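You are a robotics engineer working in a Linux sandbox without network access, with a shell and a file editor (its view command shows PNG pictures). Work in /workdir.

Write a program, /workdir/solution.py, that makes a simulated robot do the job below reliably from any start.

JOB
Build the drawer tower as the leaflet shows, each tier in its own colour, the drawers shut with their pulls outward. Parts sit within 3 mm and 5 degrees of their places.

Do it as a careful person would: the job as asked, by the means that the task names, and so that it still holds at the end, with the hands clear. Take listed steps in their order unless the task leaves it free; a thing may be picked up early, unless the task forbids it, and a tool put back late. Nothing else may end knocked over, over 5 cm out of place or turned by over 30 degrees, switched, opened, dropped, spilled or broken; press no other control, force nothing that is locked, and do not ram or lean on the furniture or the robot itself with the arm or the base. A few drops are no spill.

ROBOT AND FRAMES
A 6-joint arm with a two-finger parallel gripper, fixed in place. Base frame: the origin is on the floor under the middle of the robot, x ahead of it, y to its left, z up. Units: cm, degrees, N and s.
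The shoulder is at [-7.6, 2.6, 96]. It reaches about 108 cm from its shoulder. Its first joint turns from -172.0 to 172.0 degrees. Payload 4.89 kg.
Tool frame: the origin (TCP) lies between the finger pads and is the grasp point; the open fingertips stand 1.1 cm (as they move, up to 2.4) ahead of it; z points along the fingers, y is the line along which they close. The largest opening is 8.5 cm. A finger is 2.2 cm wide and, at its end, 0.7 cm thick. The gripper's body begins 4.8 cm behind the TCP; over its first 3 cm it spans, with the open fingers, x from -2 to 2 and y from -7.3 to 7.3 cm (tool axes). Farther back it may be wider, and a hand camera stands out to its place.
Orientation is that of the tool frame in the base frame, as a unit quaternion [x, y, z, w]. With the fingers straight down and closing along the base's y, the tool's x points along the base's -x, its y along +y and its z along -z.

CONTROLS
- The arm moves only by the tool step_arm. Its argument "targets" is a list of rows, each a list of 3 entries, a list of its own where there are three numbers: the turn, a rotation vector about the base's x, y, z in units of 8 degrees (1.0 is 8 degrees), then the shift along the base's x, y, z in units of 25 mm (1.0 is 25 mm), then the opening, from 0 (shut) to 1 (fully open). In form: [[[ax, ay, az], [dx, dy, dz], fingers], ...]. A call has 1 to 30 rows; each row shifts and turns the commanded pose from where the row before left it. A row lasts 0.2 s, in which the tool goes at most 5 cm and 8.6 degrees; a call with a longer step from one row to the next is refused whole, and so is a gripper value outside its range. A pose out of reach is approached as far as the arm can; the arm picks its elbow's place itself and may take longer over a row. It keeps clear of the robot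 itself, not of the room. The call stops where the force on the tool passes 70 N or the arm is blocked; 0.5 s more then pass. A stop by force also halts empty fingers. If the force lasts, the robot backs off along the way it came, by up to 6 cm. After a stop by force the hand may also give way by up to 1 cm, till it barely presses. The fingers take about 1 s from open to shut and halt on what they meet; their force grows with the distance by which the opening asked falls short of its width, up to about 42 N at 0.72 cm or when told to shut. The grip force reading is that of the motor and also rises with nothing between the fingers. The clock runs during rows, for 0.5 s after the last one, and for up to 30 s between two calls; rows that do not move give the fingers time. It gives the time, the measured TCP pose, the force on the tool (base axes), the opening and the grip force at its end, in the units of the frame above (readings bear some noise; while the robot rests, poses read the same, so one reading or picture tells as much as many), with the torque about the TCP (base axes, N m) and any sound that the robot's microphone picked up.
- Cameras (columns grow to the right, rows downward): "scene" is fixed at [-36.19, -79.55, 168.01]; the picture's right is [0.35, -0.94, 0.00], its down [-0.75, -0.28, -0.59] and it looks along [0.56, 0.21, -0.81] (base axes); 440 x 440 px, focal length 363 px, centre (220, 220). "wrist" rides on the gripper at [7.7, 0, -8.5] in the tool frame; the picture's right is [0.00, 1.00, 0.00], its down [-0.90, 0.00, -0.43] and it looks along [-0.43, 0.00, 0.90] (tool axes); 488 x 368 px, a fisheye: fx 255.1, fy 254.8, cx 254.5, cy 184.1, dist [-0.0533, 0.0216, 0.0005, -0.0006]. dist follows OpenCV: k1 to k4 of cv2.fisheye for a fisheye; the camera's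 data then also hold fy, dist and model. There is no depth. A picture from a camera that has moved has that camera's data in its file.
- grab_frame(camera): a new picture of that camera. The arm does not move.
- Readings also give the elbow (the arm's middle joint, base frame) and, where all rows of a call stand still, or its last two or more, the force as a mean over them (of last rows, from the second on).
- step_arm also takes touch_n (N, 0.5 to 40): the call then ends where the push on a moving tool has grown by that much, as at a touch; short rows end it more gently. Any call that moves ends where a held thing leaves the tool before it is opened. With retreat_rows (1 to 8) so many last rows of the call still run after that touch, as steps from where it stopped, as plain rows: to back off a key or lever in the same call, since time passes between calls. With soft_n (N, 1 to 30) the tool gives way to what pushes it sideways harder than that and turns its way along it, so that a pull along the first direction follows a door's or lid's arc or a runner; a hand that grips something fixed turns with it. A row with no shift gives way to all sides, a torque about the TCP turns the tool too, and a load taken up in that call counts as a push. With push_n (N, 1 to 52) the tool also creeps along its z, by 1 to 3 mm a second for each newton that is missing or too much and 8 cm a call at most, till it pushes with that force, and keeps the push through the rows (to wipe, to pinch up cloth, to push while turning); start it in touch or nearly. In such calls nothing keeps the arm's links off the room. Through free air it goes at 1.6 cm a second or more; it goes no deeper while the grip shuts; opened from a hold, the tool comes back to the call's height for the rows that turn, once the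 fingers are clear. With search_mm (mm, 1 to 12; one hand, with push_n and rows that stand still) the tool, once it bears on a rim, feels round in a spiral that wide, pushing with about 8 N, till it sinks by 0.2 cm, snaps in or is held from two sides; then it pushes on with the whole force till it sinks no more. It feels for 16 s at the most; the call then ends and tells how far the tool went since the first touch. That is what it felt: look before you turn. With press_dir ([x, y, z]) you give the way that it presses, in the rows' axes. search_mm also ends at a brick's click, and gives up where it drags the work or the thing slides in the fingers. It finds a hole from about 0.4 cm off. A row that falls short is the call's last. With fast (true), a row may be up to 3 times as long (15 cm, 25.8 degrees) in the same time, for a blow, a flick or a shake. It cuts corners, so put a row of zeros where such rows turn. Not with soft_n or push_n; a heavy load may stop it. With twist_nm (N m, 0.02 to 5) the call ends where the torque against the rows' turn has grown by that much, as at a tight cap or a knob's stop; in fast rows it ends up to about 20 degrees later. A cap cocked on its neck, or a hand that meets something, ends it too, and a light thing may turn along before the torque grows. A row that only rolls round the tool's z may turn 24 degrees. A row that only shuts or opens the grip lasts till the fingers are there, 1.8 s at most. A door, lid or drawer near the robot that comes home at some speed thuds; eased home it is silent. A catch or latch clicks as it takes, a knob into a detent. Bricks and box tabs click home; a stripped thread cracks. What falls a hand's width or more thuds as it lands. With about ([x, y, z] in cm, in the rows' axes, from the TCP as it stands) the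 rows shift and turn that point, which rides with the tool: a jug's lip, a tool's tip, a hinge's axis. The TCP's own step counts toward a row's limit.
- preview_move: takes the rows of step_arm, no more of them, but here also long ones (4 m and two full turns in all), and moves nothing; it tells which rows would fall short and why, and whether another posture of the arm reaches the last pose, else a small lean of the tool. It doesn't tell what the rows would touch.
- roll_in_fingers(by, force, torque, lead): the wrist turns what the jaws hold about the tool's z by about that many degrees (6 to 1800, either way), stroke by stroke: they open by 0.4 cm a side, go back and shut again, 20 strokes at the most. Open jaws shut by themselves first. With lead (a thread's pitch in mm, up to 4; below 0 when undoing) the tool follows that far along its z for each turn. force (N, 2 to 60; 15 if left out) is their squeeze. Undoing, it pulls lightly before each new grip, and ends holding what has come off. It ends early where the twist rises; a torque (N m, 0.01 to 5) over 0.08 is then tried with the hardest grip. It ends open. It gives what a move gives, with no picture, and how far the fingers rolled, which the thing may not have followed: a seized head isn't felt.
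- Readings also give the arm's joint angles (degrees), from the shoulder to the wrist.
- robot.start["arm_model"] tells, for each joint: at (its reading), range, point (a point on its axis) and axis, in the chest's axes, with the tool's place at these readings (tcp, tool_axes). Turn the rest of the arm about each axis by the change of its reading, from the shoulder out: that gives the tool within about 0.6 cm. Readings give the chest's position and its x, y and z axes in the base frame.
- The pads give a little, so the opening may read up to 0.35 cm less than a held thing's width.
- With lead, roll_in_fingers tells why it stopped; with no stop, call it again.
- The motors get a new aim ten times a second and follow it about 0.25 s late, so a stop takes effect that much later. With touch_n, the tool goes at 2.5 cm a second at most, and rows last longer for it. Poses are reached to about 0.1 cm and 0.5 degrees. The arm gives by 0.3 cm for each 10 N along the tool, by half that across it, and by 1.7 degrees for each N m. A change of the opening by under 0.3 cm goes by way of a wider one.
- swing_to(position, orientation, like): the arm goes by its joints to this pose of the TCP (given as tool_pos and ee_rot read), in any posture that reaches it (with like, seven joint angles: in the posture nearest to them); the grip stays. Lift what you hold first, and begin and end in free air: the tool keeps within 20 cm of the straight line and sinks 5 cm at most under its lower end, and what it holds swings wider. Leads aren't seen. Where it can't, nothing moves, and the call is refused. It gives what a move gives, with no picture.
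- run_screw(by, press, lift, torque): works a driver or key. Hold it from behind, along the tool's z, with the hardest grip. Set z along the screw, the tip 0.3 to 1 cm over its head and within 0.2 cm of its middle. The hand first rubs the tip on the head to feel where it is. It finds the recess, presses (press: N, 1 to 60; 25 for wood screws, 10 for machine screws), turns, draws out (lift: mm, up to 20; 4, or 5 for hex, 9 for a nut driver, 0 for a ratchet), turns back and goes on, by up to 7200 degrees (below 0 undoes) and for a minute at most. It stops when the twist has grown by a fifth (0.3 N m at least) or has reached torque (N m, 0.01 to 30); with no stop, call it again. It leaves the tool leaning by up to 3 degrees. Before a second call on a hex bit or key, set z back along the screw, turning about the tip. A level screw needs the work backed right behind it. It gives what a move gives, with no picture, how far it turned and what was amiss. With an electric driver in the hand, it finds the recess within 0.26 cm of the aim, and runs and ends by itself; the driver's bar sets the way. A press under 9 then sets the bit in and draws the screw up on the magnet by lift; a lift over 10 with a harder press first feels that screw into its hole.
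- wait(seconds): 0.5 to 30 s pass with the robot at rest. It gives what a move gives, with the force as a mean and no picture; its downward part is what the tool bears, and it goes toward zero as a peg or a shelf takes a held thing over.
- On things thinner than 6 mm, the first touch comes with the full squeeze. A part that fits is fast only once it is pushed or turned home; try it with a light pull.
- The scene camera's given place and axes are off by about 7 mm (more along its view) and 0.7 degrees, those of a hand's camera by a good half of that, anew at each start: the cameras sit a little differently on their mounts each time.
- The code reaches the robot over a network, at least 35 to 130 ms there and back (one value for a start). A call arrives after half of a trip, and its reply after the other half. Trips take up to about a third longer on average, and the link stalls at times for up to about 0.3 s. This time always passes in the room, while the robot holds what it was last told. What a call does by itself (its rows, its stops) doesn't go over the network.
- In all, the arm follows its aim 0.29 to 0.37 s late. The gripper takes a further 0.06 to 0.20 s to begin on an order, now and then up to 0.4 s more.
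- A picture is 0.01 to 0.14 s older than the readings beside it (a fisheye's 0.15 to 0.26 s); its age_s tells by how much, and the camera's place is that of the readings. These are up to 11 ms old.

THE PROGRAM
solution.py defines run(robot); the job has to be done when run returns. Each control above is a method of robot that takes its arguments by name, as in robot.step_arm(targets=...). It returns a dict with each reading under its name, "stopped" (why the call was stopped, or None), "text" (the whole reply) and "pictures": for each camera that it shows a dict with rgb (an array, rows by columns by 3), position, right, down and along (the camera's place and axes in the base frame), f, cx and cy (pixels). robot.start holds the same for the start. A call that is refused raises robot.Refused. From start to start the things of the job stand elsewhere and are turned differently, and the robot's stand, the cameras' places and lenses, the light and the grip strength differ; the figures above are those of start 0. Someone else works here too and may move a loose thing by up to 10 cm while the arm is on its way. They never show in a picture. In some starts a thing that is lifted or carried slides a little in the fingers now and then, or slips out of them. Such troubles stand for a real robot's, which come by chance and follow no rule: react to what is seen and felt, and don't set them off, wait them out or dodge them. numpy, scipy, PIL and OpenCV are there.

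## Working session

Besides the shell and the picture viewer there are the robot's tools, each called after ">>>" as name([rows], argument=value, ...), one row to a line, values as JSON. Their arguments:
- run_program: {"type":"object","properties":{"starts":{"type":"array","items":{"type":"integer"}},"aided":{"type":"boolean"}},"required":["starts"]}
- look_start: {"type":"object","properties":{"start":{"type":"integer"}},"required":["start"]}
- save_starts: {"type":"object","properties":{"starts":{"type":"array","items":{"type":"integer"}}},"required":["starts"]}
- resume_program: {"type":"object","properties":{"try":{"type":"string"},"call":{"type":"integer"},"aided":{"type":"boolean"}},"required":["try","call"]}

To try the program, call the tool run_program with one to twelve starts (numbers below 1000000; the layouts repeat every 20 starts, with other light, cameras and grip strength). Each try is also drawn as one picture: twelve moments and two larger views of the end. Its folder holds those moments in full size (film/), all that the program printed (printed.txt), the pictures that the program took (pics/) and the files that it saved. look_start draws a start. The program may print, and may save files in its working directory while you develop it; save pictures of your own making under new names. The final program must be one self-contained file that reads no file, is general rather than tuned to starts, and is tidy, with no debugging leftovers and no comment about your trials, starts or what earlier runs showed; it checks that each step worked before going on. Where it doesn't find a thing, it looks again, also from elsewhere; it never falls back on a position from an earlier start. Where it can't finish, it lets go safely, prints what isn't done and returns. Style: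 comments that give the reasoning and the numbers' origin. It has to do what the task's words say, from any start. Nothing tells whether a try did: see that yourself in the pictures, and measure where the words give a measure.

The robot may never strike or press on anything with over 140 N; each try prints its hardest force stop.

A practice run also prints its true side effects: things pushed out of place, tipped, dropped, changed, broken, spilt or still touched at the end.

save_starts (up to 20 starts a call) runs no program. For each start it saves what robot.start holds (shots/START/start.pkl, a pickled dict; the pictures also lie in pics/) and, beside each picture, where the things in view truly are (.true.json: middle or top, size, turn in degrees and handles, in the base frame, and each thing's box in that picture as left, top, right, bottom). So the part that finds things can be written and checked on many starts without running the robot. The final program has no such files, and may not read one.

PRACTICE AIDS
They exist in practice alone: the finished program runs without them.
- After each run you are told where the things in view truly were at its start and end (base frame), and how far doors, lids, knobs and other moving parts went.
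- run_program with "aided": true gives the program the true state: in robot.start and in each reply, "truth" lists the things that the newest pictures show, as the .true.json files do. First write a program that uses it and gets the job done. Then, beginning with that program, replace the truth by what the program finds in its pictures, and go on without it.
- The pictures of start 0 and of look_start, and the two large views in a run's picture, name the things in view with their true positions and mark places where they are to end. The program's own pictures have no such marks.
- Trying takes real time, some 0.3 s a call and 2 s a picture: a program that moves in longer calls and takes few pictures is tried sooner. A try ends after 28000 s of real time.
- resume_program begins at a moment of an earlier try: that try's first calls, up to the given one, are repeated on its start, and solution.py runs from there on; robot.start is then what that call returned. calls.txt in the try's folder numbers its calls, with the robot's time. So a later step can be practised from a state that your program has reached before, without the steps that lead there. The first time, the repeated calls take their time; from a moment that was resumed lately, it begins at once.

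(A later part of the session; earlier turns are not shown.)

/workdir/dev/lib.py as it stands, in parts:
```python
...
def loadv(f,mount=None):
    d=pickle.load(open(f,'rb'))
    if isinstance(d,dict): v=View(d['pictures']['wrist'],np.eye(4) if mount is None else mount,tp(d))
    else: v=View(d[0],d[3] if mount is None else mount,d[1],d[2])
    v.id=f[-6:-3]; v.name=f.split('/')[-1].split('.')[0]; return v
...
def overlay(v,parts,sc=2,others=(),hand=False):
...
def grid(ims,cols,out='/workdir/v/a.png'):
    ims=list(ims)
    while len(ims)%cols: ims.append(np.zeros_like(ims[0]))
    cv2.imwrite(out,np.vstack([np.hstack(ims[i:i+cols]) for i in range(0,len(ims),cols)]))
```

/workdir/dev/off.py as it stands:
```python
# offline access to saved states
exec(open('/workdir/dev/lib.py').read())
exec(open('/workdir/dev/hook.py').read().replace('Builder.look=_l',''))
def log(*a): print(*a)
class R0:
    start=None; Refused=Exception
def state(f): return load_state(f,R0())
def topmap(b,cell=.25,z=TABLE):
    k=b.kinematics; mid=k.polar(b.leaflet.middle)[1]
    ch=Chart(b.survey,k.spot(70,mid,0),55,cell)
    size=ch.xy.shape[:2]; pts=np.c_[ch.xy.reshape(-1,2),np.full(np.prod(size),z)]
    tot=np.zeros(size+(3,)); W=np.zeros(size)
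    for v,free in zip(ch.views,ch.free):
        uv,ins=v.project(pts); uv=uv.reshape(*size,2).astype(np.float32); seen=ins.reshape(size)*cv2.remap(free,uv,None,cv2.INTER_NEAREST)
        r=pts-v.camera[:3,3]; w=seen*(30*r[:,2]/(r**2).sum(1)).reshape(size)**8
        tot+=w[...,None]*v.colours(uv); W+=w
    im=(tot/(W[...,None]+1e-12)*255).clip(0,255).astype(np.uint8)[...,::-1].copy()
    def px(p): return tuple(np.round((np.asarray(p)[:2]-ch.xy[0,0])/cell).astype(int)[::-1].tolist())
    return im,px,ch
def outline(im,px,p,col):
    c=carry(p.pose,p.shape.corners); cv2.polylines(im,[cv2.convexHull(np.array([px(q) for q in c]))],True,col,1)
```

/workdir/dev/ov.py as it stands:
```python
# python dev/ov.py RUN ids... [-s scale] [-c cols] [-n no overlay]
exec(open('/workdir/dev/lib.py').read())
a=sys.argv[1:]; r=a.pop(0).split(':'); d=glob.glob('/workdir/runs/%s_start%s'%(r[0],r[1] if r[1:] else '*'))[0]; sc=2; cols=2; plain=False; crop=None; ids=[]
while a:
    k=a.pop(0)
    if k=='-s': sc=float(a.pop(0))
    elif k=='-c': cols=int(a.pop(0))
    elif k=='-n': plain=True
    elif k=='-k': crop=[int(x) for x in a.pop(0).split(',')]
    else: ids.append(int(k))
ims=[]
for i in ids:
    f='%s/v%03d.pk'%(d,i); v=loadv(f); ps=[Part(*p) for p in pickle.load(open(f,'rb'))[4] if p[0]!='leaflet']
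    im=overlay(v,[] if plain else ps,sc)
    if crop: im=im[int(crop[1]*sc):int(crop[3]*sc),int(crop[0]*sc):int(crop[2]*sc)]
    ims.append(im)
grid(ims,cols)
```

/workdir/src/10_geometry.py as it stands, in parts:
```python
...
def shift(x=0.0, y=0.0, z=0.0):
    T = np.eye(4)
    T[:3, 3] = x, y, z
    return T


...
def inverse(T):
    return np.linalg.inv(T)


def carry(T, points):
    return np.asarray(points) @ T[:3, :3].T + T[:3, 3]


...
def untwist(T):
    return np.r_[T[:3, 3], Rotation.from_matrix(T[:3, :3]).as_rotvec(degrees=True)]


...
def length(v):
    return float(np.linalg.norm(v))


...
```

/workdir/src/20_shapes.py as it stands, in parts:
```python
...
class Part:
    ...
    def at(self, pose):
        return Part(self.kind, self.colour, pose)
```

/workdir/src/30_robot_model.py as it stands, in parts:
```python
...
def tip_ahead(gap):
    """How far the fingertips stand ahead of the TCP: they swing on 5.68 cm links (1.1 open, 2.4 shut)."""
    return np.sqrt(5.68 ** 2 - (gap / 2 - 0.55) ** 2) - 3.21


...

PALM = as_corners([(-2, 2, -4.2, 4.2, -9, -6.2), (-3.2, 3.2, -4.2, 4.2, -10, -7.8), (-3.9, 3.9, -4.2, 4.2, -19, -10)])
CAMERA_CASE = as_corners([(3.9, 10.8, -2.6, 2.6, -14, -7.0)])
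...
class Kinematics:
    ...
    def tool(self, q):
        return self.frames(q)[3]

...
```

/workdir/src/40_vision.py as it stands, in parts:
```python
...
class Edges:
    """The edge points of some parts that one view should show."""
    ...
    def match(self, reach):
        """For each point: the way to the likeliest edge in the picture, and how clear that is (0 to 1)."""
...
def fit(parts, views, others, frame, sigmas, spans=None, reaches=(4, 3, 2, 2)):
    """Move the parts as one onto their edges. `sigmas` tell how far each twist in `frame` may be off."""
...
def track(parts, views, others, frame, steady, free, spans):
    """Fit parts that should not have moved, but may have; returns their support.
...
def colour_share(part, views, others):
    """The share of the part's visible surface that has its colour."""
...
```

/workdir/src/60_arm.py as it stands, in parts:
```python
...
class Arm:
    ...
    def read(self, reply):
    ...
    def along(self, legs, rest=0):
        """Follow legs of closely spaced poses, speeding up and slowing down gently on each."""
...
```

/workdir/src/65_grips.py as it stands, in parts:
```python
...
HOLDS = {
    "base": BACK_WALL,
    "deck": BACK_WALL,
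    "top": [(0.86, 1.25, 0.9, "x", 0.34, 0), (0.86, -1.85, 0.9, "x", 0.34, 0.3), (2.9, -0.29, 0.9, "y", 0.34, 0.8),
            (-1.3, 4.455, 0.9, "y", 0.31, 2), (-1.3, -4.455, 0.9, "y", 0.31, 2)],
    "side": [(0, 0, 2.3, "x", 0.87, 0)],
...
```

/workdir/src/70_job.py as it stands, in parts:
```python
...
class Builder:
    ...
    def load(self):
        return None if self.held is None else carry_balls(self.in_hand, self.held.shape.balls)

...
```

View /workdir/v/a.png

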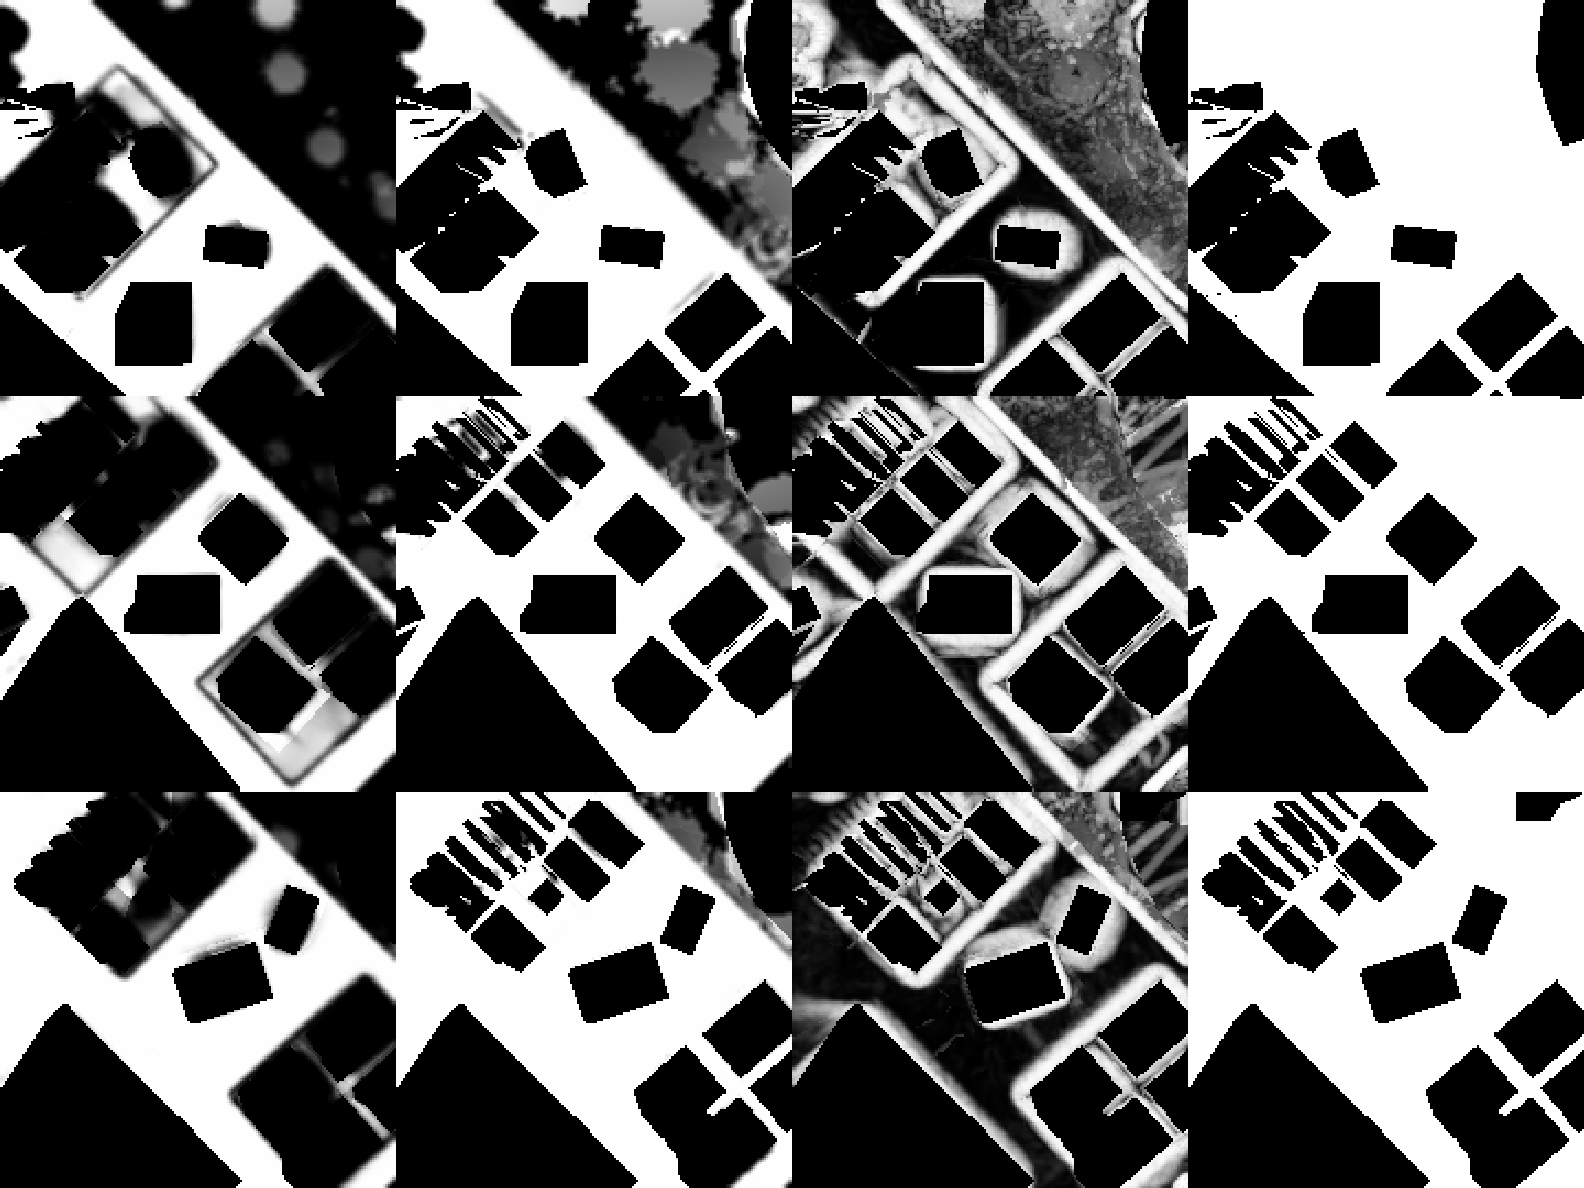

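```bash
cd /workdir && grep -n -A8 "STEP 5" runs/025_start1/log.txt | grep -v place | cut -c1-170 | head -30; grep -n "refit.*divider\|TROUBLE\|LOST" runs/025_start4/log.txt | cut -c1-150
```

```text
64:STEP 5 ('divider', 'yellow') 325.0 call 164
65-plan yellow divider 0.0 [-100.59   55.6    57.77  113.37   90.     34.39] [-73.36  40.35  85.84 126.2   90.   -27.92]
66-  refit 35 yellow divider 0.0 0.0 [ 0.1   0.21 -0.    0.   -0.    2.71]
67-TROUBLE the yellow divider does not stand as it was last seen call 167
68-  refit 38 blue small drawer 0.88 15.9 [ 0.06  0.03  0.   -0.    0.    0.09]
69-  refit 38 white small drawer 0.83 13.3 [ 0.08  0.05 -0.    0.    0.    0.95]
70-  refit 38 pink cup 0.88 0.0 [ 0.06  0.09  0.   -0.    0.    1.31]
71-  refit 38 blue side 0.94 0.0 [ 0.02 -0.01 -0.   -0.    0.    0.05]
72-  refit 38 blue side 0.96 0.0 [ 0.02 -0.02 -0.   -0.   -0.   -0.09]
--
76:STEP 5 ('divider', 'yellow') 344.2 call 174
--
146:STEP 5 ('divider', 'yellow') 385.5 call 180
49:  refit 29 yellow divider 0.84 0.0 [-0.01 -0.   -0.    0.   -0.   -0.11]
51:  LOST [ 50.09 -61.76  84.84] 0.0 stopped in row 7: the held thing left the tool; the commanded pose is now the measured one
52:TROUBLE a part slipped out of the fingers call 143
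60:  refit 32 yellow divider 0.91 0.0 [-0.03  0.19 -0.   -0.   -0.   -0.05]
63:  refit 33 yellow divider 0.95 0.0 [ 0.02 -0.02 -0.   -0.    0.    0.04]
76:  refit 37 yellow divider 0.0 0.0 [-0.03  0.24 -0.    0.   -0.    0.25]
77:TROUBLE the yellow divider does not stand as it was last seen call 180
85:  refit 40 yellow divider 0.0 0.0 [-0.34  0.39 -0.   -0.   -0.   -0.13]
88:  refit 41 yellow divider 0.69 0.0 [-0.03  0.2  -0.   -0.   -0.    0.07]
105:  LOST [50.36 12.26 88.01] 0.02 stopped in row 8: the held thing left the tool; the commanded pose is now the measured one
106:TROUBLE a part slipped out of the fingers call 232
189:TROUBLE the white small drawer does not stand as it was last seen call 439
255:TROUBLE the blue small drawer caught on the tower call 587
```

```bash
cd /workdir && python dev/ov.py 025:1 35 -s 3 -k 100,20,420,300 && cp v/a.png v/b.png && python dev/ov.py 025:4 37 -s 3 -k 100,20,420,300 && python -c "
import cv2,numpy as np
cv2.imwrite('v/a.png',np.hstack([cv2.imread('v/b.png'),cv2.imread('v/a.png')]))"
```

```text
(no output)
```

View /workdir/v/a.png

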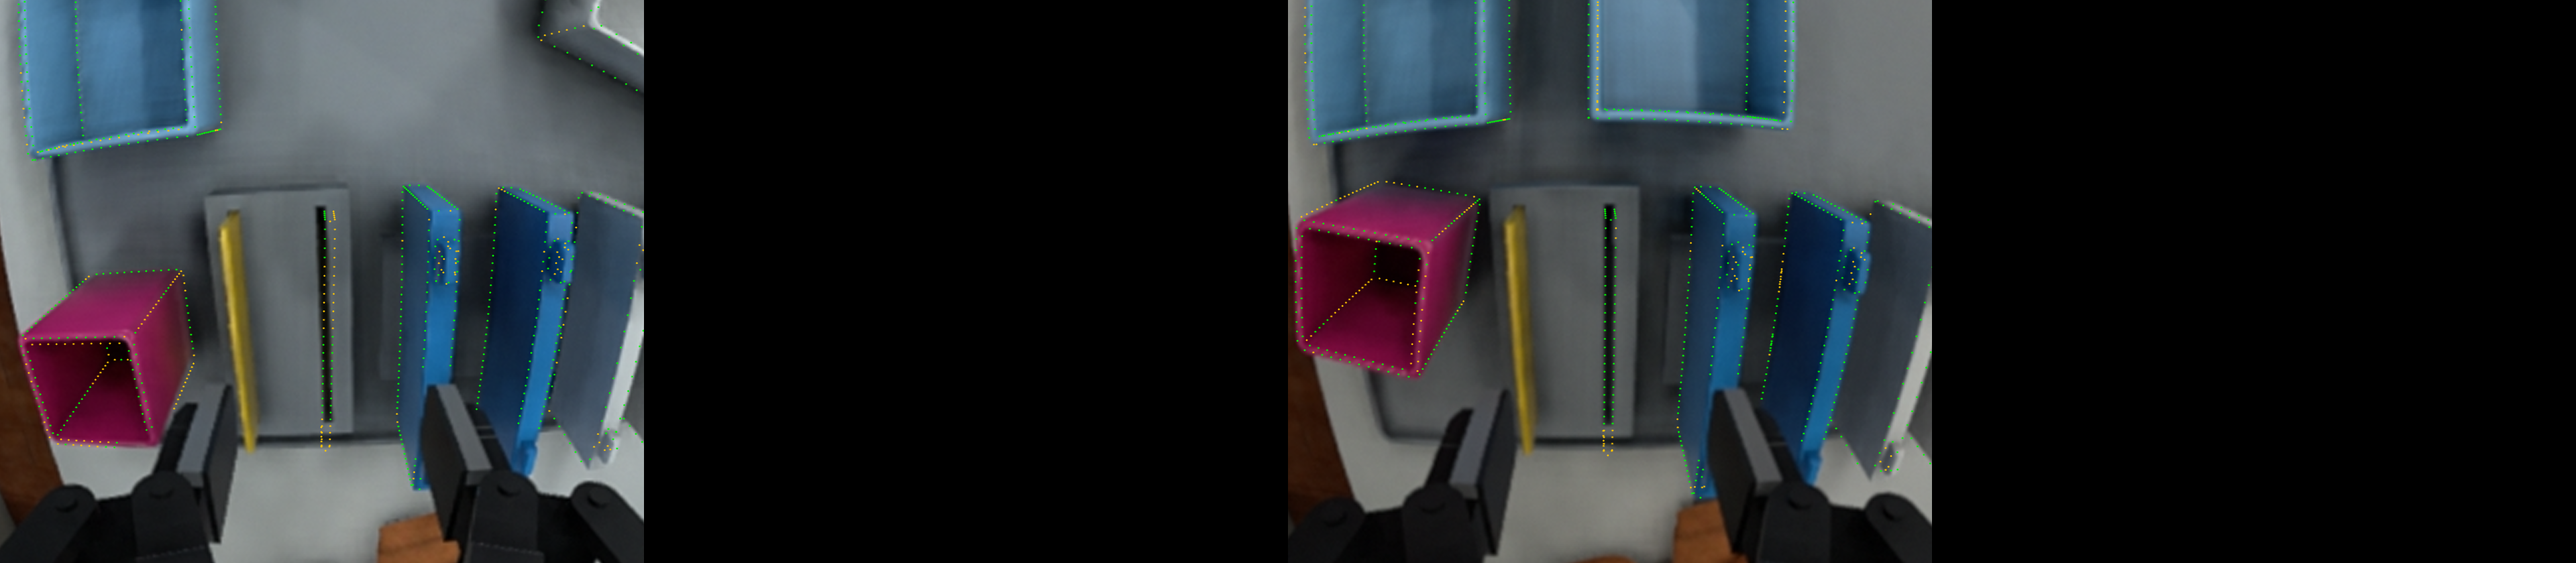

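```bash
cd /workdir && cat > dev/t22.py <<'E'
exec(open('/workdir/dev/off.py').read())
for s in range(20):
    b=state('st/%d.st'%s); d=[p for p in b.loose if p.kind=='divider']; print(s,round(length(d[0].middle-d[1].middle),2),end=' | ')
rows=[]
for f in sorted(glob.glob('runs/02[2-5]*/v*.pk')):
    d=pickle.load(open(f,'rb')); p=Part(*d[4][-1])
    if length(p.middle-d[1][:3,3])<8 and min(abs(d[2]-h[4]) for h in HOLDS.get(p.kind,[(0,)*4+(99,)]))<.3 and carry(inverse(d[1]),carry(p.pose,p.shape.corners))[:,2].min()<1.6: rows.append((f,str(p)))
print(len(rows),collections.Counter(r[1] for r in rows)); pickle.dump(rows,open('st/held.pk','wb'))
E
python dev/t22.py
```

```text
0 0.0 | 1 0.02 | 2 0.01 | 3 0.01 | 4 0.05 | 5 3.06 | 6 3.02 | 7 2.99 | 8 3.01 | 9 3.01 | 10 0.05 | 11 2.98 | 12 2.98 | 13 0.01 | 14 2.98 | 15 2.98 | 16 2.99 | 17 2.98 | 18 2.96 | 19 3.0 | 197 Counter({'pink side': 32, 'yellow divider': 26, 'white small drawer': 23, 'white side': 20, 'pink wide drawer': 19, 'white deck': 17, 'blue side': 16, 'blue deck': 12, 'blue small drawer': 12, 'pink base': 10, 'blue top': 8, 'pink cup': 2})
```

```bash
cd /workdir && cat > dev/t23.py <<'E'
exec(open('/workdir/dev/off.py').read())
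def log(*a): pass
rows=pickle.load(open('st/held.pk','rb')); res=collections.defaultdict(list); keep=[]
for f,name in rows:
    d=pickle.load(open(f,'rb')); v=loadv(f); ps=[Part(*p) for p in d[4]]; p=ps.pop()
    w=min((h[4] for h in HOLDS[p.kind]),key=lambda w:abs(w-d[2])); frame=v.tool@shift(z=tip_ahead(w)-1); p0=p.pose
    s=track([p],[v],ps,frame,(0.07,0.08,0.03,0.4,0.2,0.4),(0.5,0.08,0.5,1,5,1),(0.8,0,0.8,0,8,0))
    ch=untwist(inverse(frame)@p.pose@inverse(p0)@frame)
    res[name].append(round(s,2)); keep.append((f,p.pose,w,s))
    if s<.6 or np.abs(ch[[0,2]]).max()>.2 or abs(ch[4])>1: print(f[5:],name,round(s,2),ch,round(colour_share(p,[v],ps),2))
for k,v in res.items(): print(k,np.percentile(v,[0,25,50,100]))
pickle.dump(keep,open('st/held2.pk','wb'))
E
python dev/t23.py
```

```text
022_start12/v030.pk yellow divider 0.93 [-0.16  0.02  0.28 -0.46 -0.65 -0.11] 0.5
022_start12/v031.pk yellow divider 0.93 [-0.13  0.01  0.21 -0.19 -1.46 -0.02] 0.29
022_start12/v066.pk white small drawer 0.58 [-0.06  0.01  0.01 -0.13  0.07  0.05] 0.98
023_start12/v018.pk pink side 0.55 [-0.06  0.01 -0.   -0.18  0.01  0.07] 0.96
023_start12/v031.pk yellow divider 0.93 [-0.09 -0.01  0.18 -0.18 -1.46 -0.24] 0.45
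023_start14/v018.pk pink side 0.47 [-0.    0.05 -0.    0.01  0.03  0.08] 0.96
023_start14/v019.pk pink side 0.51 [ 0.02  0.02 -0.    0.17  0.03  0.02] 0.93
023_start14/v022.pk pink side 0.5 [ 0.02  0.03 -0.    0.17  0.07  0.  ] 0.96
023_start14/v023.pk pink side 0.61 [-0.03  0.03  0.48 -0.37  0.92  0.12] 0.96
024_start12/v054.pk blue side 0.6 [ 0.02  0.04 -0.01 -0.21  0.03  0.14] 0.96
024_start12/v079.pk blue small drawer 0.66 [-0.16  0.05  0.08  0.33 -1.08  0.37] 0.91
024_start12/v080.pk blue small drawer 0.51 [ 0.02 -0.05 -0.01 -0.24  0.04 -0.01] 0.91
024_start12/v085.pk blue small drawer 0.53 [-0.04 -0.    0.02  0.24 -0.06 -0.04] 0.86
024_start12/v090.pk pink cup 0.84 [-0.13  0.    0.31 -0.09  0.72 -0.4 ] 0.83
024_start14/v018.pk pink side 0.57 [ 0.    0.04 -0.    0.27  0.03  0.08] 0.96
024_start14/v019.pk pink side 0.54 [-0.01  0.01  0.59  0.18 -0.31 -0.16] 0.93
024_start14/v022.pk pink side 0.55 [-0.02  0.04 -0.01  0.08  0.04 -0.03] 0.96
024_start14/v023.pk pink side 0.59 [-0.02  0.04  0.37 -0.41  0.01  0.13] 0.96
024_start14/v042.pk white side 0.55 [-0.04  0.01 -0.    0.27 -0.02  0.22] 0.96
024_start14/v046.pk white side 0.53 [-0.05  0.05  0.    0.08 -0.01 -0.18] 0.96
024_start14/v054.pk blue side 0.48 [-0.01  0.04 -0.    0.13  0.    0.09] 0.96
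024_start14/v055.pk blue side 0.59 [-0.    0.01 -0.01  0.12 -0.06 -0.09] 0.96
024_start14/v059.pk blue side 0.59 [-0.02  0.05 -0.01 -0.21 -0.04 -0.07] 0.93
024_start14/v074.pk white small drawer 0.4 [ 0.33 -0.01 -0.26  0.25 -5.33  0.13] 0.86
024_start14/v075.pk white small drawer 0.29 [ 0.31  0.04  0.28  0.72 -2.44  0.45] 0.37
024_start14/v076.pk white small drawer 0.15 [-0.71 -0.03 -0.36 -0.06  6.04 -0.25] 0.9
024_start15/v026.pk pink wide drawer 0.38 [ 0.44 -0.05 -0.24 -0.94 -8.78 -0.07] 0.66
024_start15/v027.pk pink wide drawer 0.22 [ 0.28 -0.11  0.32  0.26 -4.83  0.24] 0.62
025_start0/v015.pk pink base 0.35 [ 0.07 -0.05  0.   -0.28 -0.    0.07] 0.79
025_start4/v023.pk pink side 0.53 [-0.01  0.04  0.99 -0.31  2.23  0.06] 0.97
025_start4/v042.pk yellow divider 0.64 [ 0.26 -0.02 -0.06 -0.82  1.1   0.35] 0.38
025_start4/v051.pk white deck 0.92 [ 0.05  0.02 -0.83 -0.19 -0.38  0.04] 0.97
025_start4/v060.pk white side 0.8 [ 0.11  0.01  0.3   0.07 -0.44  0.05] 0.94
025_start4/v064.pk blue deck 0.91 [ 0.02  0.03  0.77 -0.06 -0.57 -0.13] 0.93
025_start4/v068.pk blue side 0.79 [-0.04 -0.03  0.65  0.35  0.93 -0.06] 0.92
025_start4/v096.pk blue small drawer 0.63 [-0.15  0.02  0.11  0.67 -1.68 -0.01] 0.87
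025_start4/v097.pk blue small drawer 0.58 [-0.   -0.02 -0.01 -0.06 -0.07 -0.04] 0.87
025_start4/v098.pk blue small drawer 0.76 [ 0.11  0.02  0.19 -0.11  4.48 -0.13] 0.96
025_start4/v101.pk blue small drawer 0.68 [-0.15  0.02  0.07  0.61 -1.22  0.25] 0.9
025_start4/v102.pk blue small drawer 0.64 [ 0.16 -0.    0.07 -0.77  4.34 -0.25] 0.93
025_start4/v103.pk blue small drawer 0.69 [ 0.09  0.    0.29 -0.31  2.93 -0.16] 0.96
pink base [0.35 0.92 0.94 0.97]
pink side [0.47 0.58 0.67 0.95]
pink wide drawer [0.22 0.71 0.77 0.8 ]
yellow divider [0.64 0.89 0.92 0.94]
white deck [0.82 0.86 0.89 0.93]
white side [0.53 0.65 0.71 0.89]
blue deck [0.9  0.92 0.93 0.97]
blue side [0.48 0.61 0.73 0.8 ]
blue top [0.83 0.87 0.89 0.93]
white small drawer [0.15 0.61 0.75 0.83]
blue small drawer [0.51 0.62 0.66 0.76]
pink cup [0.77 0.79 0.8  0.84]
```

```bash
cd /workdir && cat > dev/t24.py <<'E'
exec(open('/workdir/dev/off.py').read())
keep={k[0]:k for k in pickle.load(open('st/held2.pk','rb'))}; ims=[]
for n in sys.argv[1:]:
    f='runs/'+n+'.pk'; d=pickle.load(open(f,'rb')); v=loadv(f); ps=[Part(*p) for p in d[4]]; p=ps.pop(); p.pose=keep[f][1]
    v.name=n; ims.append(overlay(v,[p],2,ps)[:560,170:810])
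grid(ims,3)
E
python dev/t24.py 024_start14/v074 024_start14/v075 024_start15/v026 023_start14/v018 025_start4/v098 025_start4/v102
```

```text
(no output)
```

View /workdir/v/a.png

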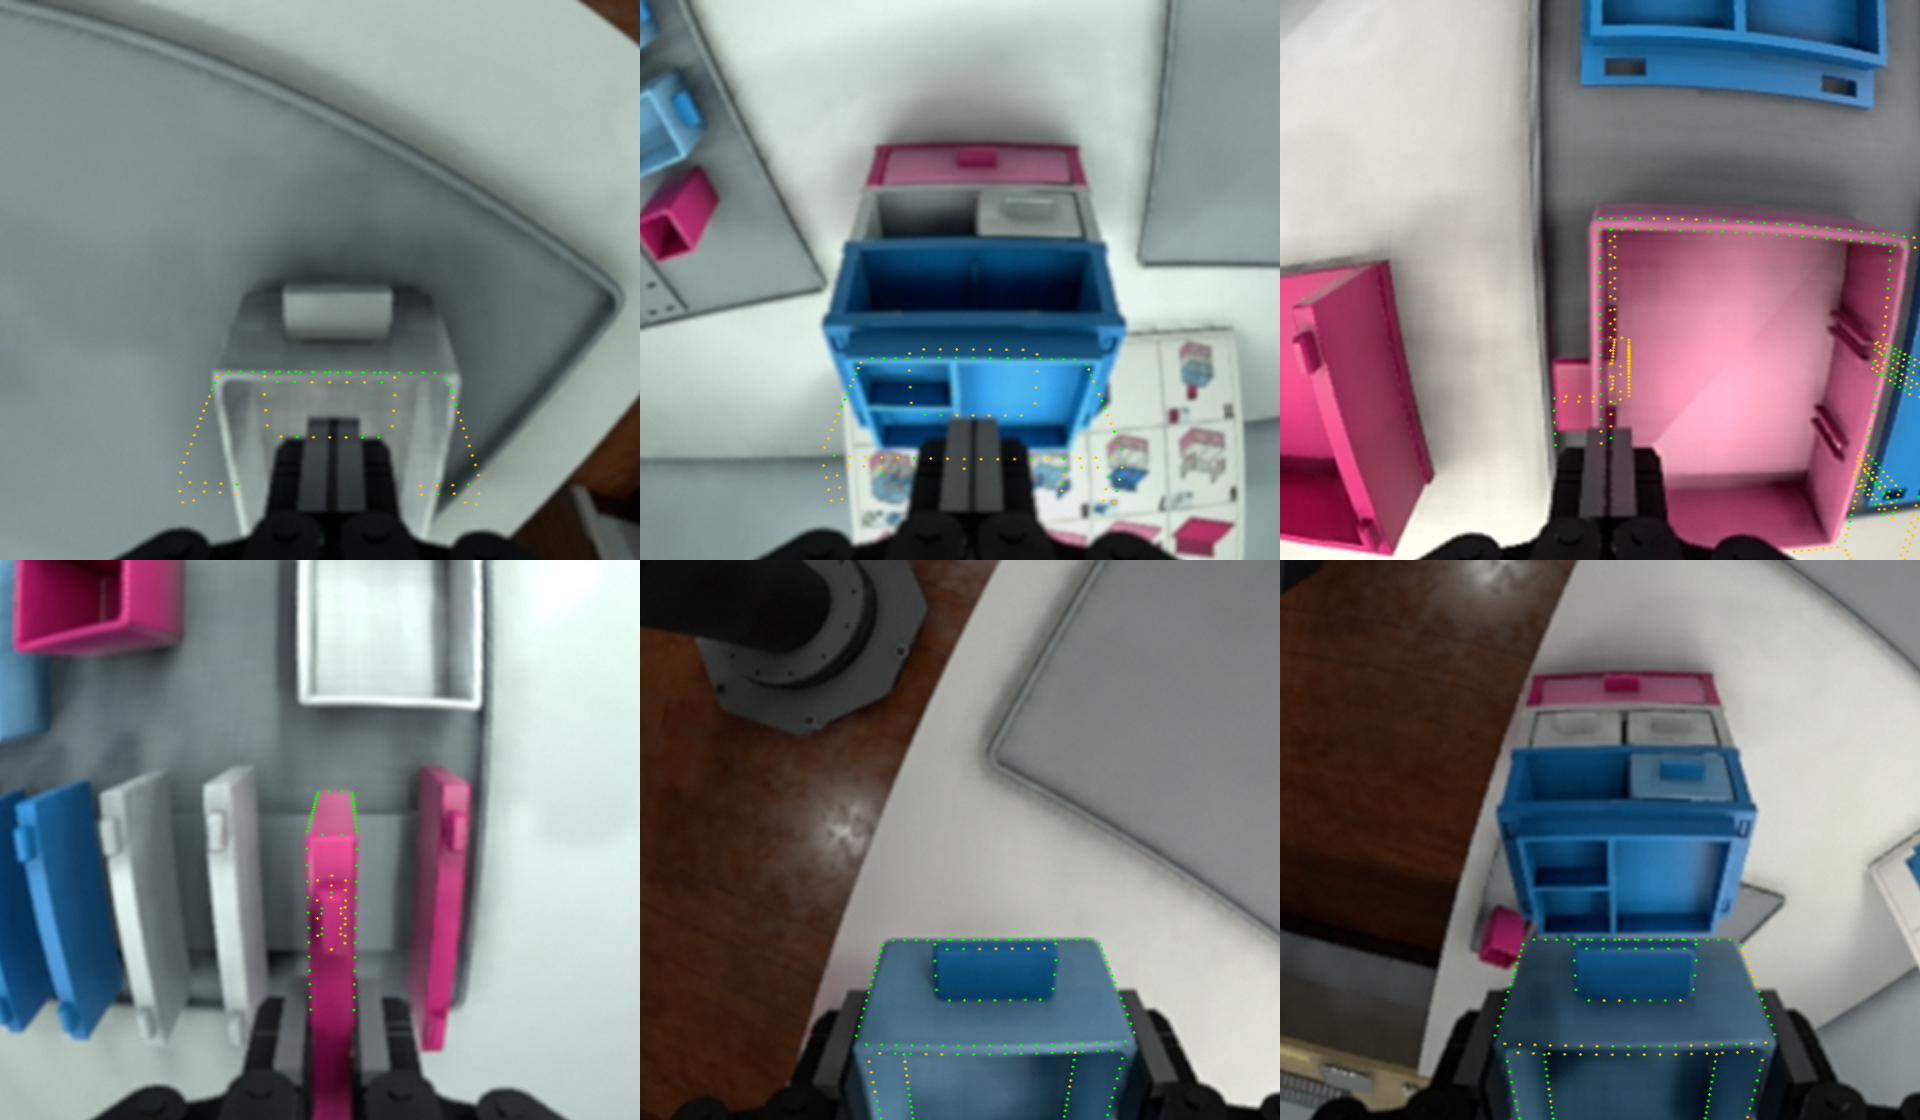

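```bash
cd /workdir && sed -i 's/\[:560,170:810\]/[300:,170:810]/' dev/t24.py && python dev/t24.py 025_start4/v096 025_start4/v097 025_start4/v098 025_start4/v101 025_start4/v102 025_start4/v103; sed -n '/^STEP 15/,$p' runs/025_start4/log.txt | cut -c1-190
```

```text
STEP 15 ('small drawer', 'blue') 977.4 call 528
plan blue small drawer 0.5 [-64.25  31.48 106.82 138.3   90.    23.75] [-46.56   5.47 122.37 127.85  90.    19.3 ]
  refit 95 blue small drawer 0.84 11.0 [-0.01  0.08  0.02 -0.   -0.   -0.2 ]
  gripped 5.79 29.6 [-0.01 -0.13  0.1 ] [-0.05  0.03 -0.    0.4   0.41 -0.18]
  lifted 5.79 [ 0.05 -0.17 -0.34] None
  track 96 blue small drawer [0.53 0.63] [-0.02  0.01  0.02  0.04 -0.36 -0.19] MOVED [-0.13  0.01  0.08  0.63 -1.32  0.18]
  track 97 blue deck [0.79 0.78] [-0.02 -0.04 -0.    0.    0.    0.07]  [-0.   -0.    0.   -0.    0.    0.02]
  track 98 blue small drawer [0.42 0.76] [ 0.06 -0.01 -0.01 -0.29  0.03 -0.2 ] MOVED [0.05 0.02 0.2  0.19 4.45 0.05]
  settled [ 0.01 -0.02  0.02 -0.07  0.07  0.03]
  slid True [-0.04 -8.42  0.19  0.07  0.06  0.03] [-0.3  0.  -0.4]
  slid True [-0.17 -3.81  0.16  0.07  0.06  0.03] [ 0.7 -1.4 -0.4]
  pushed None [ 0.52  0.04 -0.17 -0.19  0.08  0.11] [0.7 0.9 0.2]
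  pushed  -0.06074139403239215 [ 0.3  0.6 -0.3]
  track 99 blue deck [0.84 0.84] [-0.04  0.05 -0.    0.    0.   -0.16]  [-0.    0.   -0.    0.   -0.   -0.02]
  check 99 blue small drawer 0.92 [-0.04 -0.04 -0.   -0.04 -0.14  0.27]
STEP 16 ('small drawer', 'blue') 1039.5 call 564
plan blue small drawer 0.5 [-57.36  36.82  96.79 133.61  90.    30.94] [-54.4    0.99 127.21 128.19  90.    11.54]
  refit 100 blue small drawer 0.81 19.5 [ 0.27  0.21  0.01 -0.   -0.   -0.04]
  gripped 5.79 30.5 [-0.21 -0.01  2.72] [-0.04 -0.13  0.07 -0.08 -0.08 -0.21]
  lifted 5.79 [-0.21 -0.03 -0.34] None
  track 101 blue small drawer [0.5  0.68] [-0.02  0.01  0.    0.23 -0.21  0.13] MOVED [-0.12  0.01  0.06  0.39 -1.02  0.12]
  track 102 blue deck [0.79 0.8 ] [ 0.04  0.02 -0.    0.   -0.    0.15]  [ 0.    0.   -0.    0.    0.    0.06]
  track 103 blue small drawer [0.41 0.69] [ 0.01 -0.01 -0.02 -0.45  0.02 -0.16] MOVED [ 0.08  0.01  0.31  0.15  2.91 -0.02]
  settled [-0.01 -0.09  0.03  0.07  0.01 -0.04]
  slid False [ 0.1  -9.25  0.15 -0.07  0.02 -0.04] [-0.7  0.8 -0.5]
TROUBLE the blue small drawer caught on the tower call 587
```

View /workdir/v/a.png

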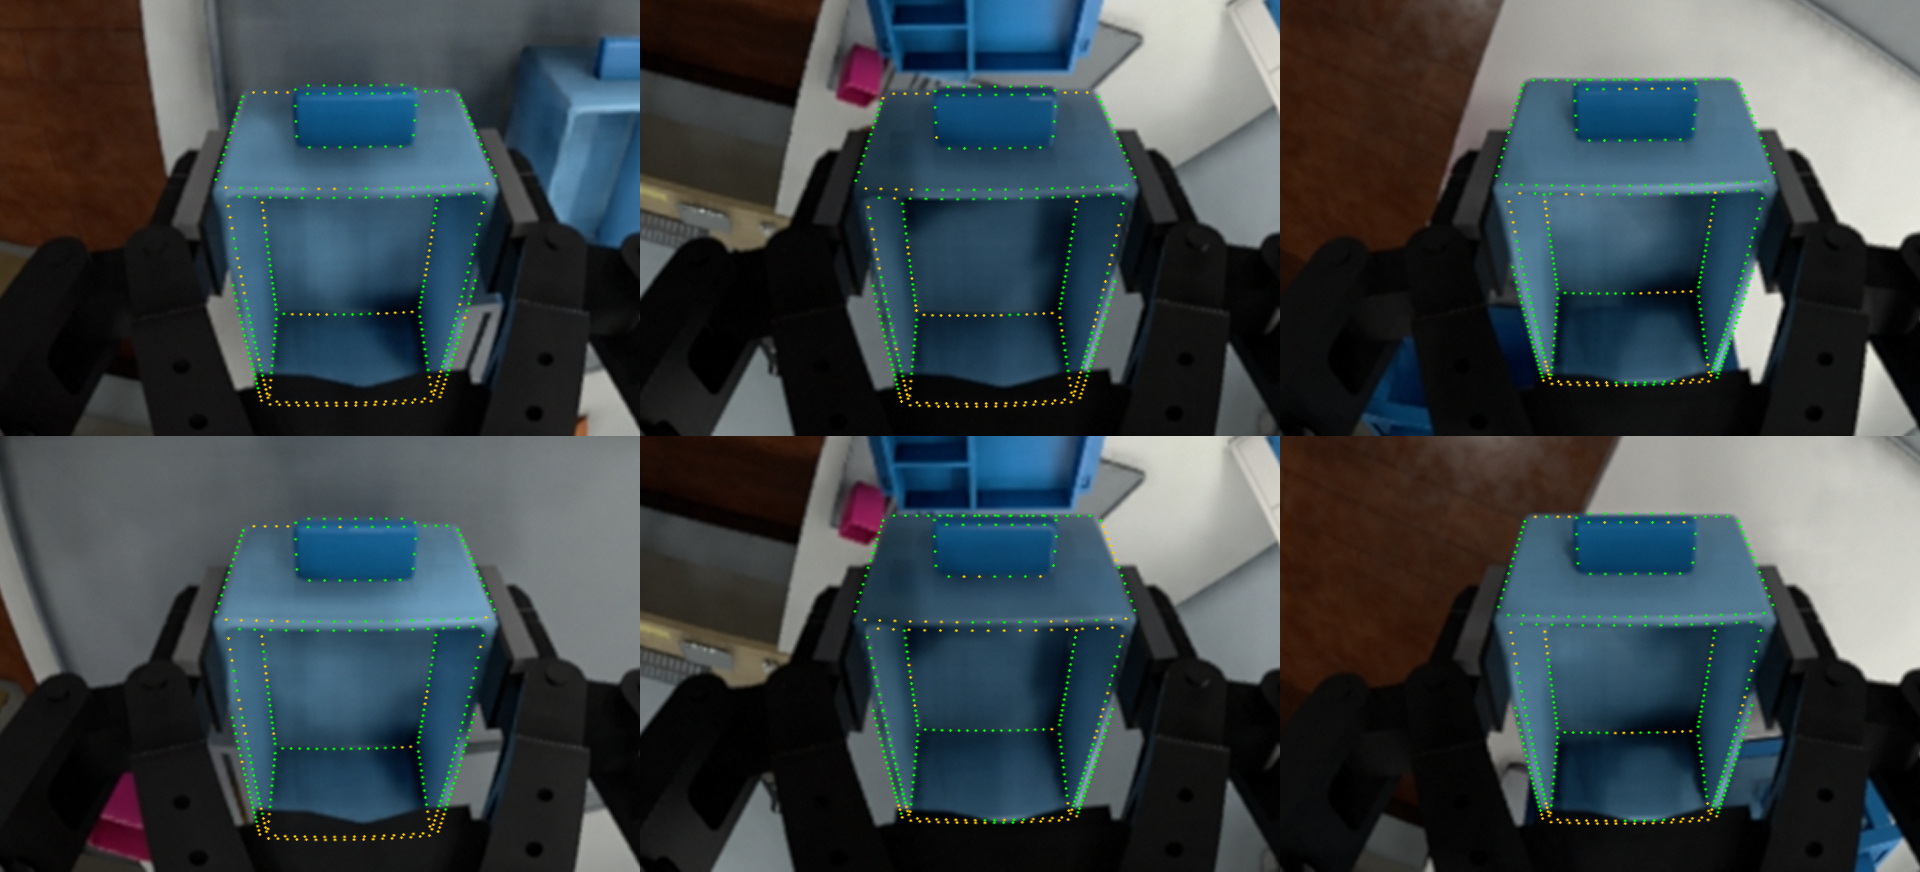

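```bash
cd /workdir && sed -i 's/PALM = as_corners(\[(-2, 2, -4.2, 4.2, -9, -6.2)/PALM = as_corners([(-2, 2, -4.2, 4.2, -9, -4.8)/' src/30_robot_model.py && cat > dev/t25.py <<'E'
exec(open('/workdir/dev/off.py').read())
rows=pickle.load(open('st/held2.pk','rb'))
for kind in sys.argv[1:]:
    acc=collections.defaultdict(list); n=0; ch=[]
    for f,pose,w,s in rows:
        d=pickle.load(open(f,'rb')); ps=[Part(*p) for p in d[4]]; p=ps.pop()
        if p.kind!=kind or d[2]<.1 or 'start12' not in f and 'start1/' not in f: continue
        v=loadv(f); n+=1; frame=v.tool@shift(z=tip_ahead(w)-1); p0=p.pose
        fit([p],[v],ps,frame,(0.07,0.08,0.03,0.4,0.2,0.4),reaches=(3,2,2))
        q=p.at(p.pose); fit([q],[v],ps,frame,(0.5,0.08,0.5,1,5,1),reaches=(3,3,2,2)); ch.append(untwist(inverse(frame)@q.pose@inverse(p0)@frame))
        e=Edges(v,[p],ps); way,clear=e.match(4); sh=p.shape; idx=e.picked[0]
        out=(sh.outward[idx]@p.pose[:3,:3].T*e.gain).sum(1)
        for i,wy,c,o,g,cr in zip(idx,way,clear,out,np.linalg.norm(e.gain,axis=1),e.crowded):
            a=np.argmax(sh.along[i]); key=('xyz'[a],)+tuple('*' if j==a else round(abs(x) if j==0 or (j==1 and kind in('side','divider','cup')) else x,2) for j,x in enumerate(sh.points[i].tolist()))+(bool(sh.outer[i]),)
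            acc[key].append((wy*np.sign(o),c,g,abs(o)/g,cr))
    print(kind,n,'free fit mean',np.mean(ch,0),'sd',np.std(ch,0))
    for k,v in sorted(acc.items(),key=str):
        v=np.array(v)
        if len(v)>n*1.5: print('  ',k,len(v)//n,'px %.2f sd %.2f clear %.2f px/cm %.0f sil %.1f crowd %.1f'%(np.median(v[:,0]),v[:,0].std(),v[:,1].mean(),v[:,2].mean(),v[:,3].mean(),v[:,4].mean()))
E
python dev/t25.py "small drawer" side divider cup
```

```text
small drawer 15 free fit mean [-0.05  0.01  0.03 -0.23 -0.25 -0.04] sd [0.06 0.04 0.06 0.38 0.59 0.23]
   ('x', '*', -4.42, 4.17, True) 16 px -0.49 sd 96096.25 clear 0.91 px/cm 24 sil 1.4 crowd 0.0
   ('x', '*', -4.65, 0.0, True) 13 px -0.12 sd 0.60 clear 0.88 px/cm 19 sil 1.4 crowd 0.0
   ('x', '*', -4.65, 2.67, False) 7 px 0.06 sd 0.87 clear 0.58 px/cm 22 sil 0.2 crowd 0.0
   ('x', '*', -4.65, 4.17, True) 18 px 0.16 sd 1.24 clear 0.91 px/cm 24 sil 0.2 crowd 0.0
   ('x', '*', -5.97, 2.28, True) 7 px -0.59 sd 0.92 clear 0.71 px/cm 23 sil 1.4 crowd 0.1
   ('x', '*', -5.97, 2.67, True) 7 px 0.15 sd 1.58 clear 0.79 px/cm 24 sil 0.3 crowd 0.1
   ('x', '*', 4.42, 0.28, False) 16 px 0.32 sd 0.89 clear 0.74 px/cm 12 sil 0.3 crowd 0.0
   ('y', 1.27, '*', 2.67, True) 6 px 0.30 sd 0.77 clear 0.69 px/cm 23 sil 1.1 crowd 0.0
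   ('y', 2.62, '*', 0.28, False) 30 px -0.25 sd 1.18 clear 0.74 px/cm 14 sil 0.7 crowd 0.0
   ('y', 2.62, '*', 4.17, True) 32 px 0.01 sd 1.15 clear 0.87 px/cm 20 sil 0.6 crowd 0.0
   ('y', 2.86, '*', 4.17, True) 17 px -0.00 sd 0.77 clear 0.88 px/cm 19 sil 1.3 crowd 0.0
   ('z', 1.27, -5.97, '*', True) 2 px -0.49 sd 0.77 clear 0.67 px/cm 23 sil 1.2 crowd 0.0
   ('z', 2.62, 4.42, '*', False) 10 px 0.00 sd 0.40 clear 0.98 px/cm 13 sil 0.8 crowd 0.1
   ('z', 2.86, -4.65, '*', True) 19 px -0.76 sd 0.94 clear 0.94 px/cm 20 sil 1.3 crowd 0.0
side 36 free fit mean [-0.01  0.01 -0.04  0.07  0.13  0.04] sd [0.03 0.03 0.04 0.32 0.33 0.08]
   ('x', '*', 3.0, 5.07, True) 1 px 1.65 sd 1.24 clear 0.85 px/cm 21 sil 0.7 crowd 1.0
   ('x', '*', 3.12, 5.3, True) 2 px 0.46 sd 0.96 clear 0.83 px/cm 22 sil 0.8 crowd 0.3
   ('x', '*', 4.95, 0.0, True) 2 px 0.03 sd 0.57 clear 0.89 px/cm 19 sil 1.2 crowd 0.0
   ('x', '*', 4.95, 4.57, True) 2 px 0.02 sd 0.92 clear 0.93 px/cm 27 sil 0.5 crowd 0.0
   ('y', 0.16, '*', 5.07, False) 7 px 0.02 sd 1.15 clear 0.73 px/cm 22 sil 1.0 crowd 1.0
   ('y', 0.16, '*', 5.3, True) 6 px -0.00 sd 1.21 clear 0.78 px/cm 24 sil 1.0 crowd 1.0
   ('y', 0.24, '*', 4.57, False) 5 px 0.05 sd 1.14 clear 0.89 px/cm 21 sil 1.0 crowd 1.0
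   ('y', 0.24, '*', 5.07, True) 11 px 0.22 sd 1.66 clear 0.89 px/cm 22 sil 1.0 crowd 1.0
   ('y', 0.43, '*', 0.0, True) 2 px -0.12 sd 0.41 clear 1.00 px/cm 18 sil 1.0 crowd 1.0
   ('y', 0.43, '*', 4.57, True) 33 px 0.01 sd 0.50 clear 0.97 px/cm 22 sil 1.1 crowd 0.0
   ('z', 0.24, 3.0, '*', True) 3 px -0.15 sd 1.24 clear 0.87 px/cm 22 sil 1.0 crowd 1.0
   ('z', 0.24, 4.2, '*', True) 3 px 0.22 sd 1.58 clear 0.71 px/cm 22 sil 1.0 crowd 0.7
   ('z', 0.43, 4.95, '*', True) 28 px -0.04 sd 0.44 clear 0.97 px/cm 22 sil 1.1 crowd 0.1
divider 14 free fit mean [-0.08  0.01  0.17 -0.22 -0.58 -0.07] sd [0.05 0.02 0.09 0.24 0.55 0.13]
   ('x', '*', 4.3, 3.68, True) 1 px 0.01 sd 0.64 clear 0.87 px/cm 21 sil 0.9 crowd 0.0
   ('y', 0.15, '*', 0.0, True) 4 px -0.12 sd 0.39 clear 1.00 px/cm 17 sil 1.0 crowd 1.0
   ('y', 0.15, '*', 3.68, True) 20 px -0.20 sd 0.38 clear 1.00 px/cm 23 sil 1.0 crowd 0.1
   ('z', 0.15, 4.3, '*', True) 22 px -0.23 sd 0.40 clear 1.00 px/cm 21 sil 1.0 crowd 0.4
cup 2 free fit mean [-0.03  0.    0.05  0.13 -0.46 -0.09] sd [0.03 0.01 0.12 0.02 0.07 0.11]
   ('x', '*', 1.84, 6.17, True) 22 px -0.71 sd 1.14 clear 0.98 px/cm 20 sil 1.0 crowd 1.0
   ('x', '*', 2.05, 0.0, True) 12 px 0.07 sd 0.51 clear 0.96 px/cm 18 sil 1.4 crowd 0.0
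   ('x', '*', 2.05, 6.17, True) 24 px -0.11 sd 1.33 clear 0.96 px/cm 20 sil 0.9 crowd 0.9
   ('y', 1.84, '*', 6.17, True) 22 px 0.48 sd 1.19 clear 0.88 px/cm 20 sil 0.4 crowd 0.4
   ('y', 2.05, '*', 6.17, True) 9 px 0.23 sd 1.29 clear 0.89 px/cm 18 sil 1.4 crowd 0.0
   ('z', 1.84, 1.84, '*', False) 7 px -0.34 sd 0.36 clear 1.00 px/cm 17 sil 0.9 crowd 0.3
   ('z', 2.05, 2.05, '*', True) 31 px -0.69 sd 0.93 clear 1.00 px/cm 20 sil 1.2 crowd 0.0
```

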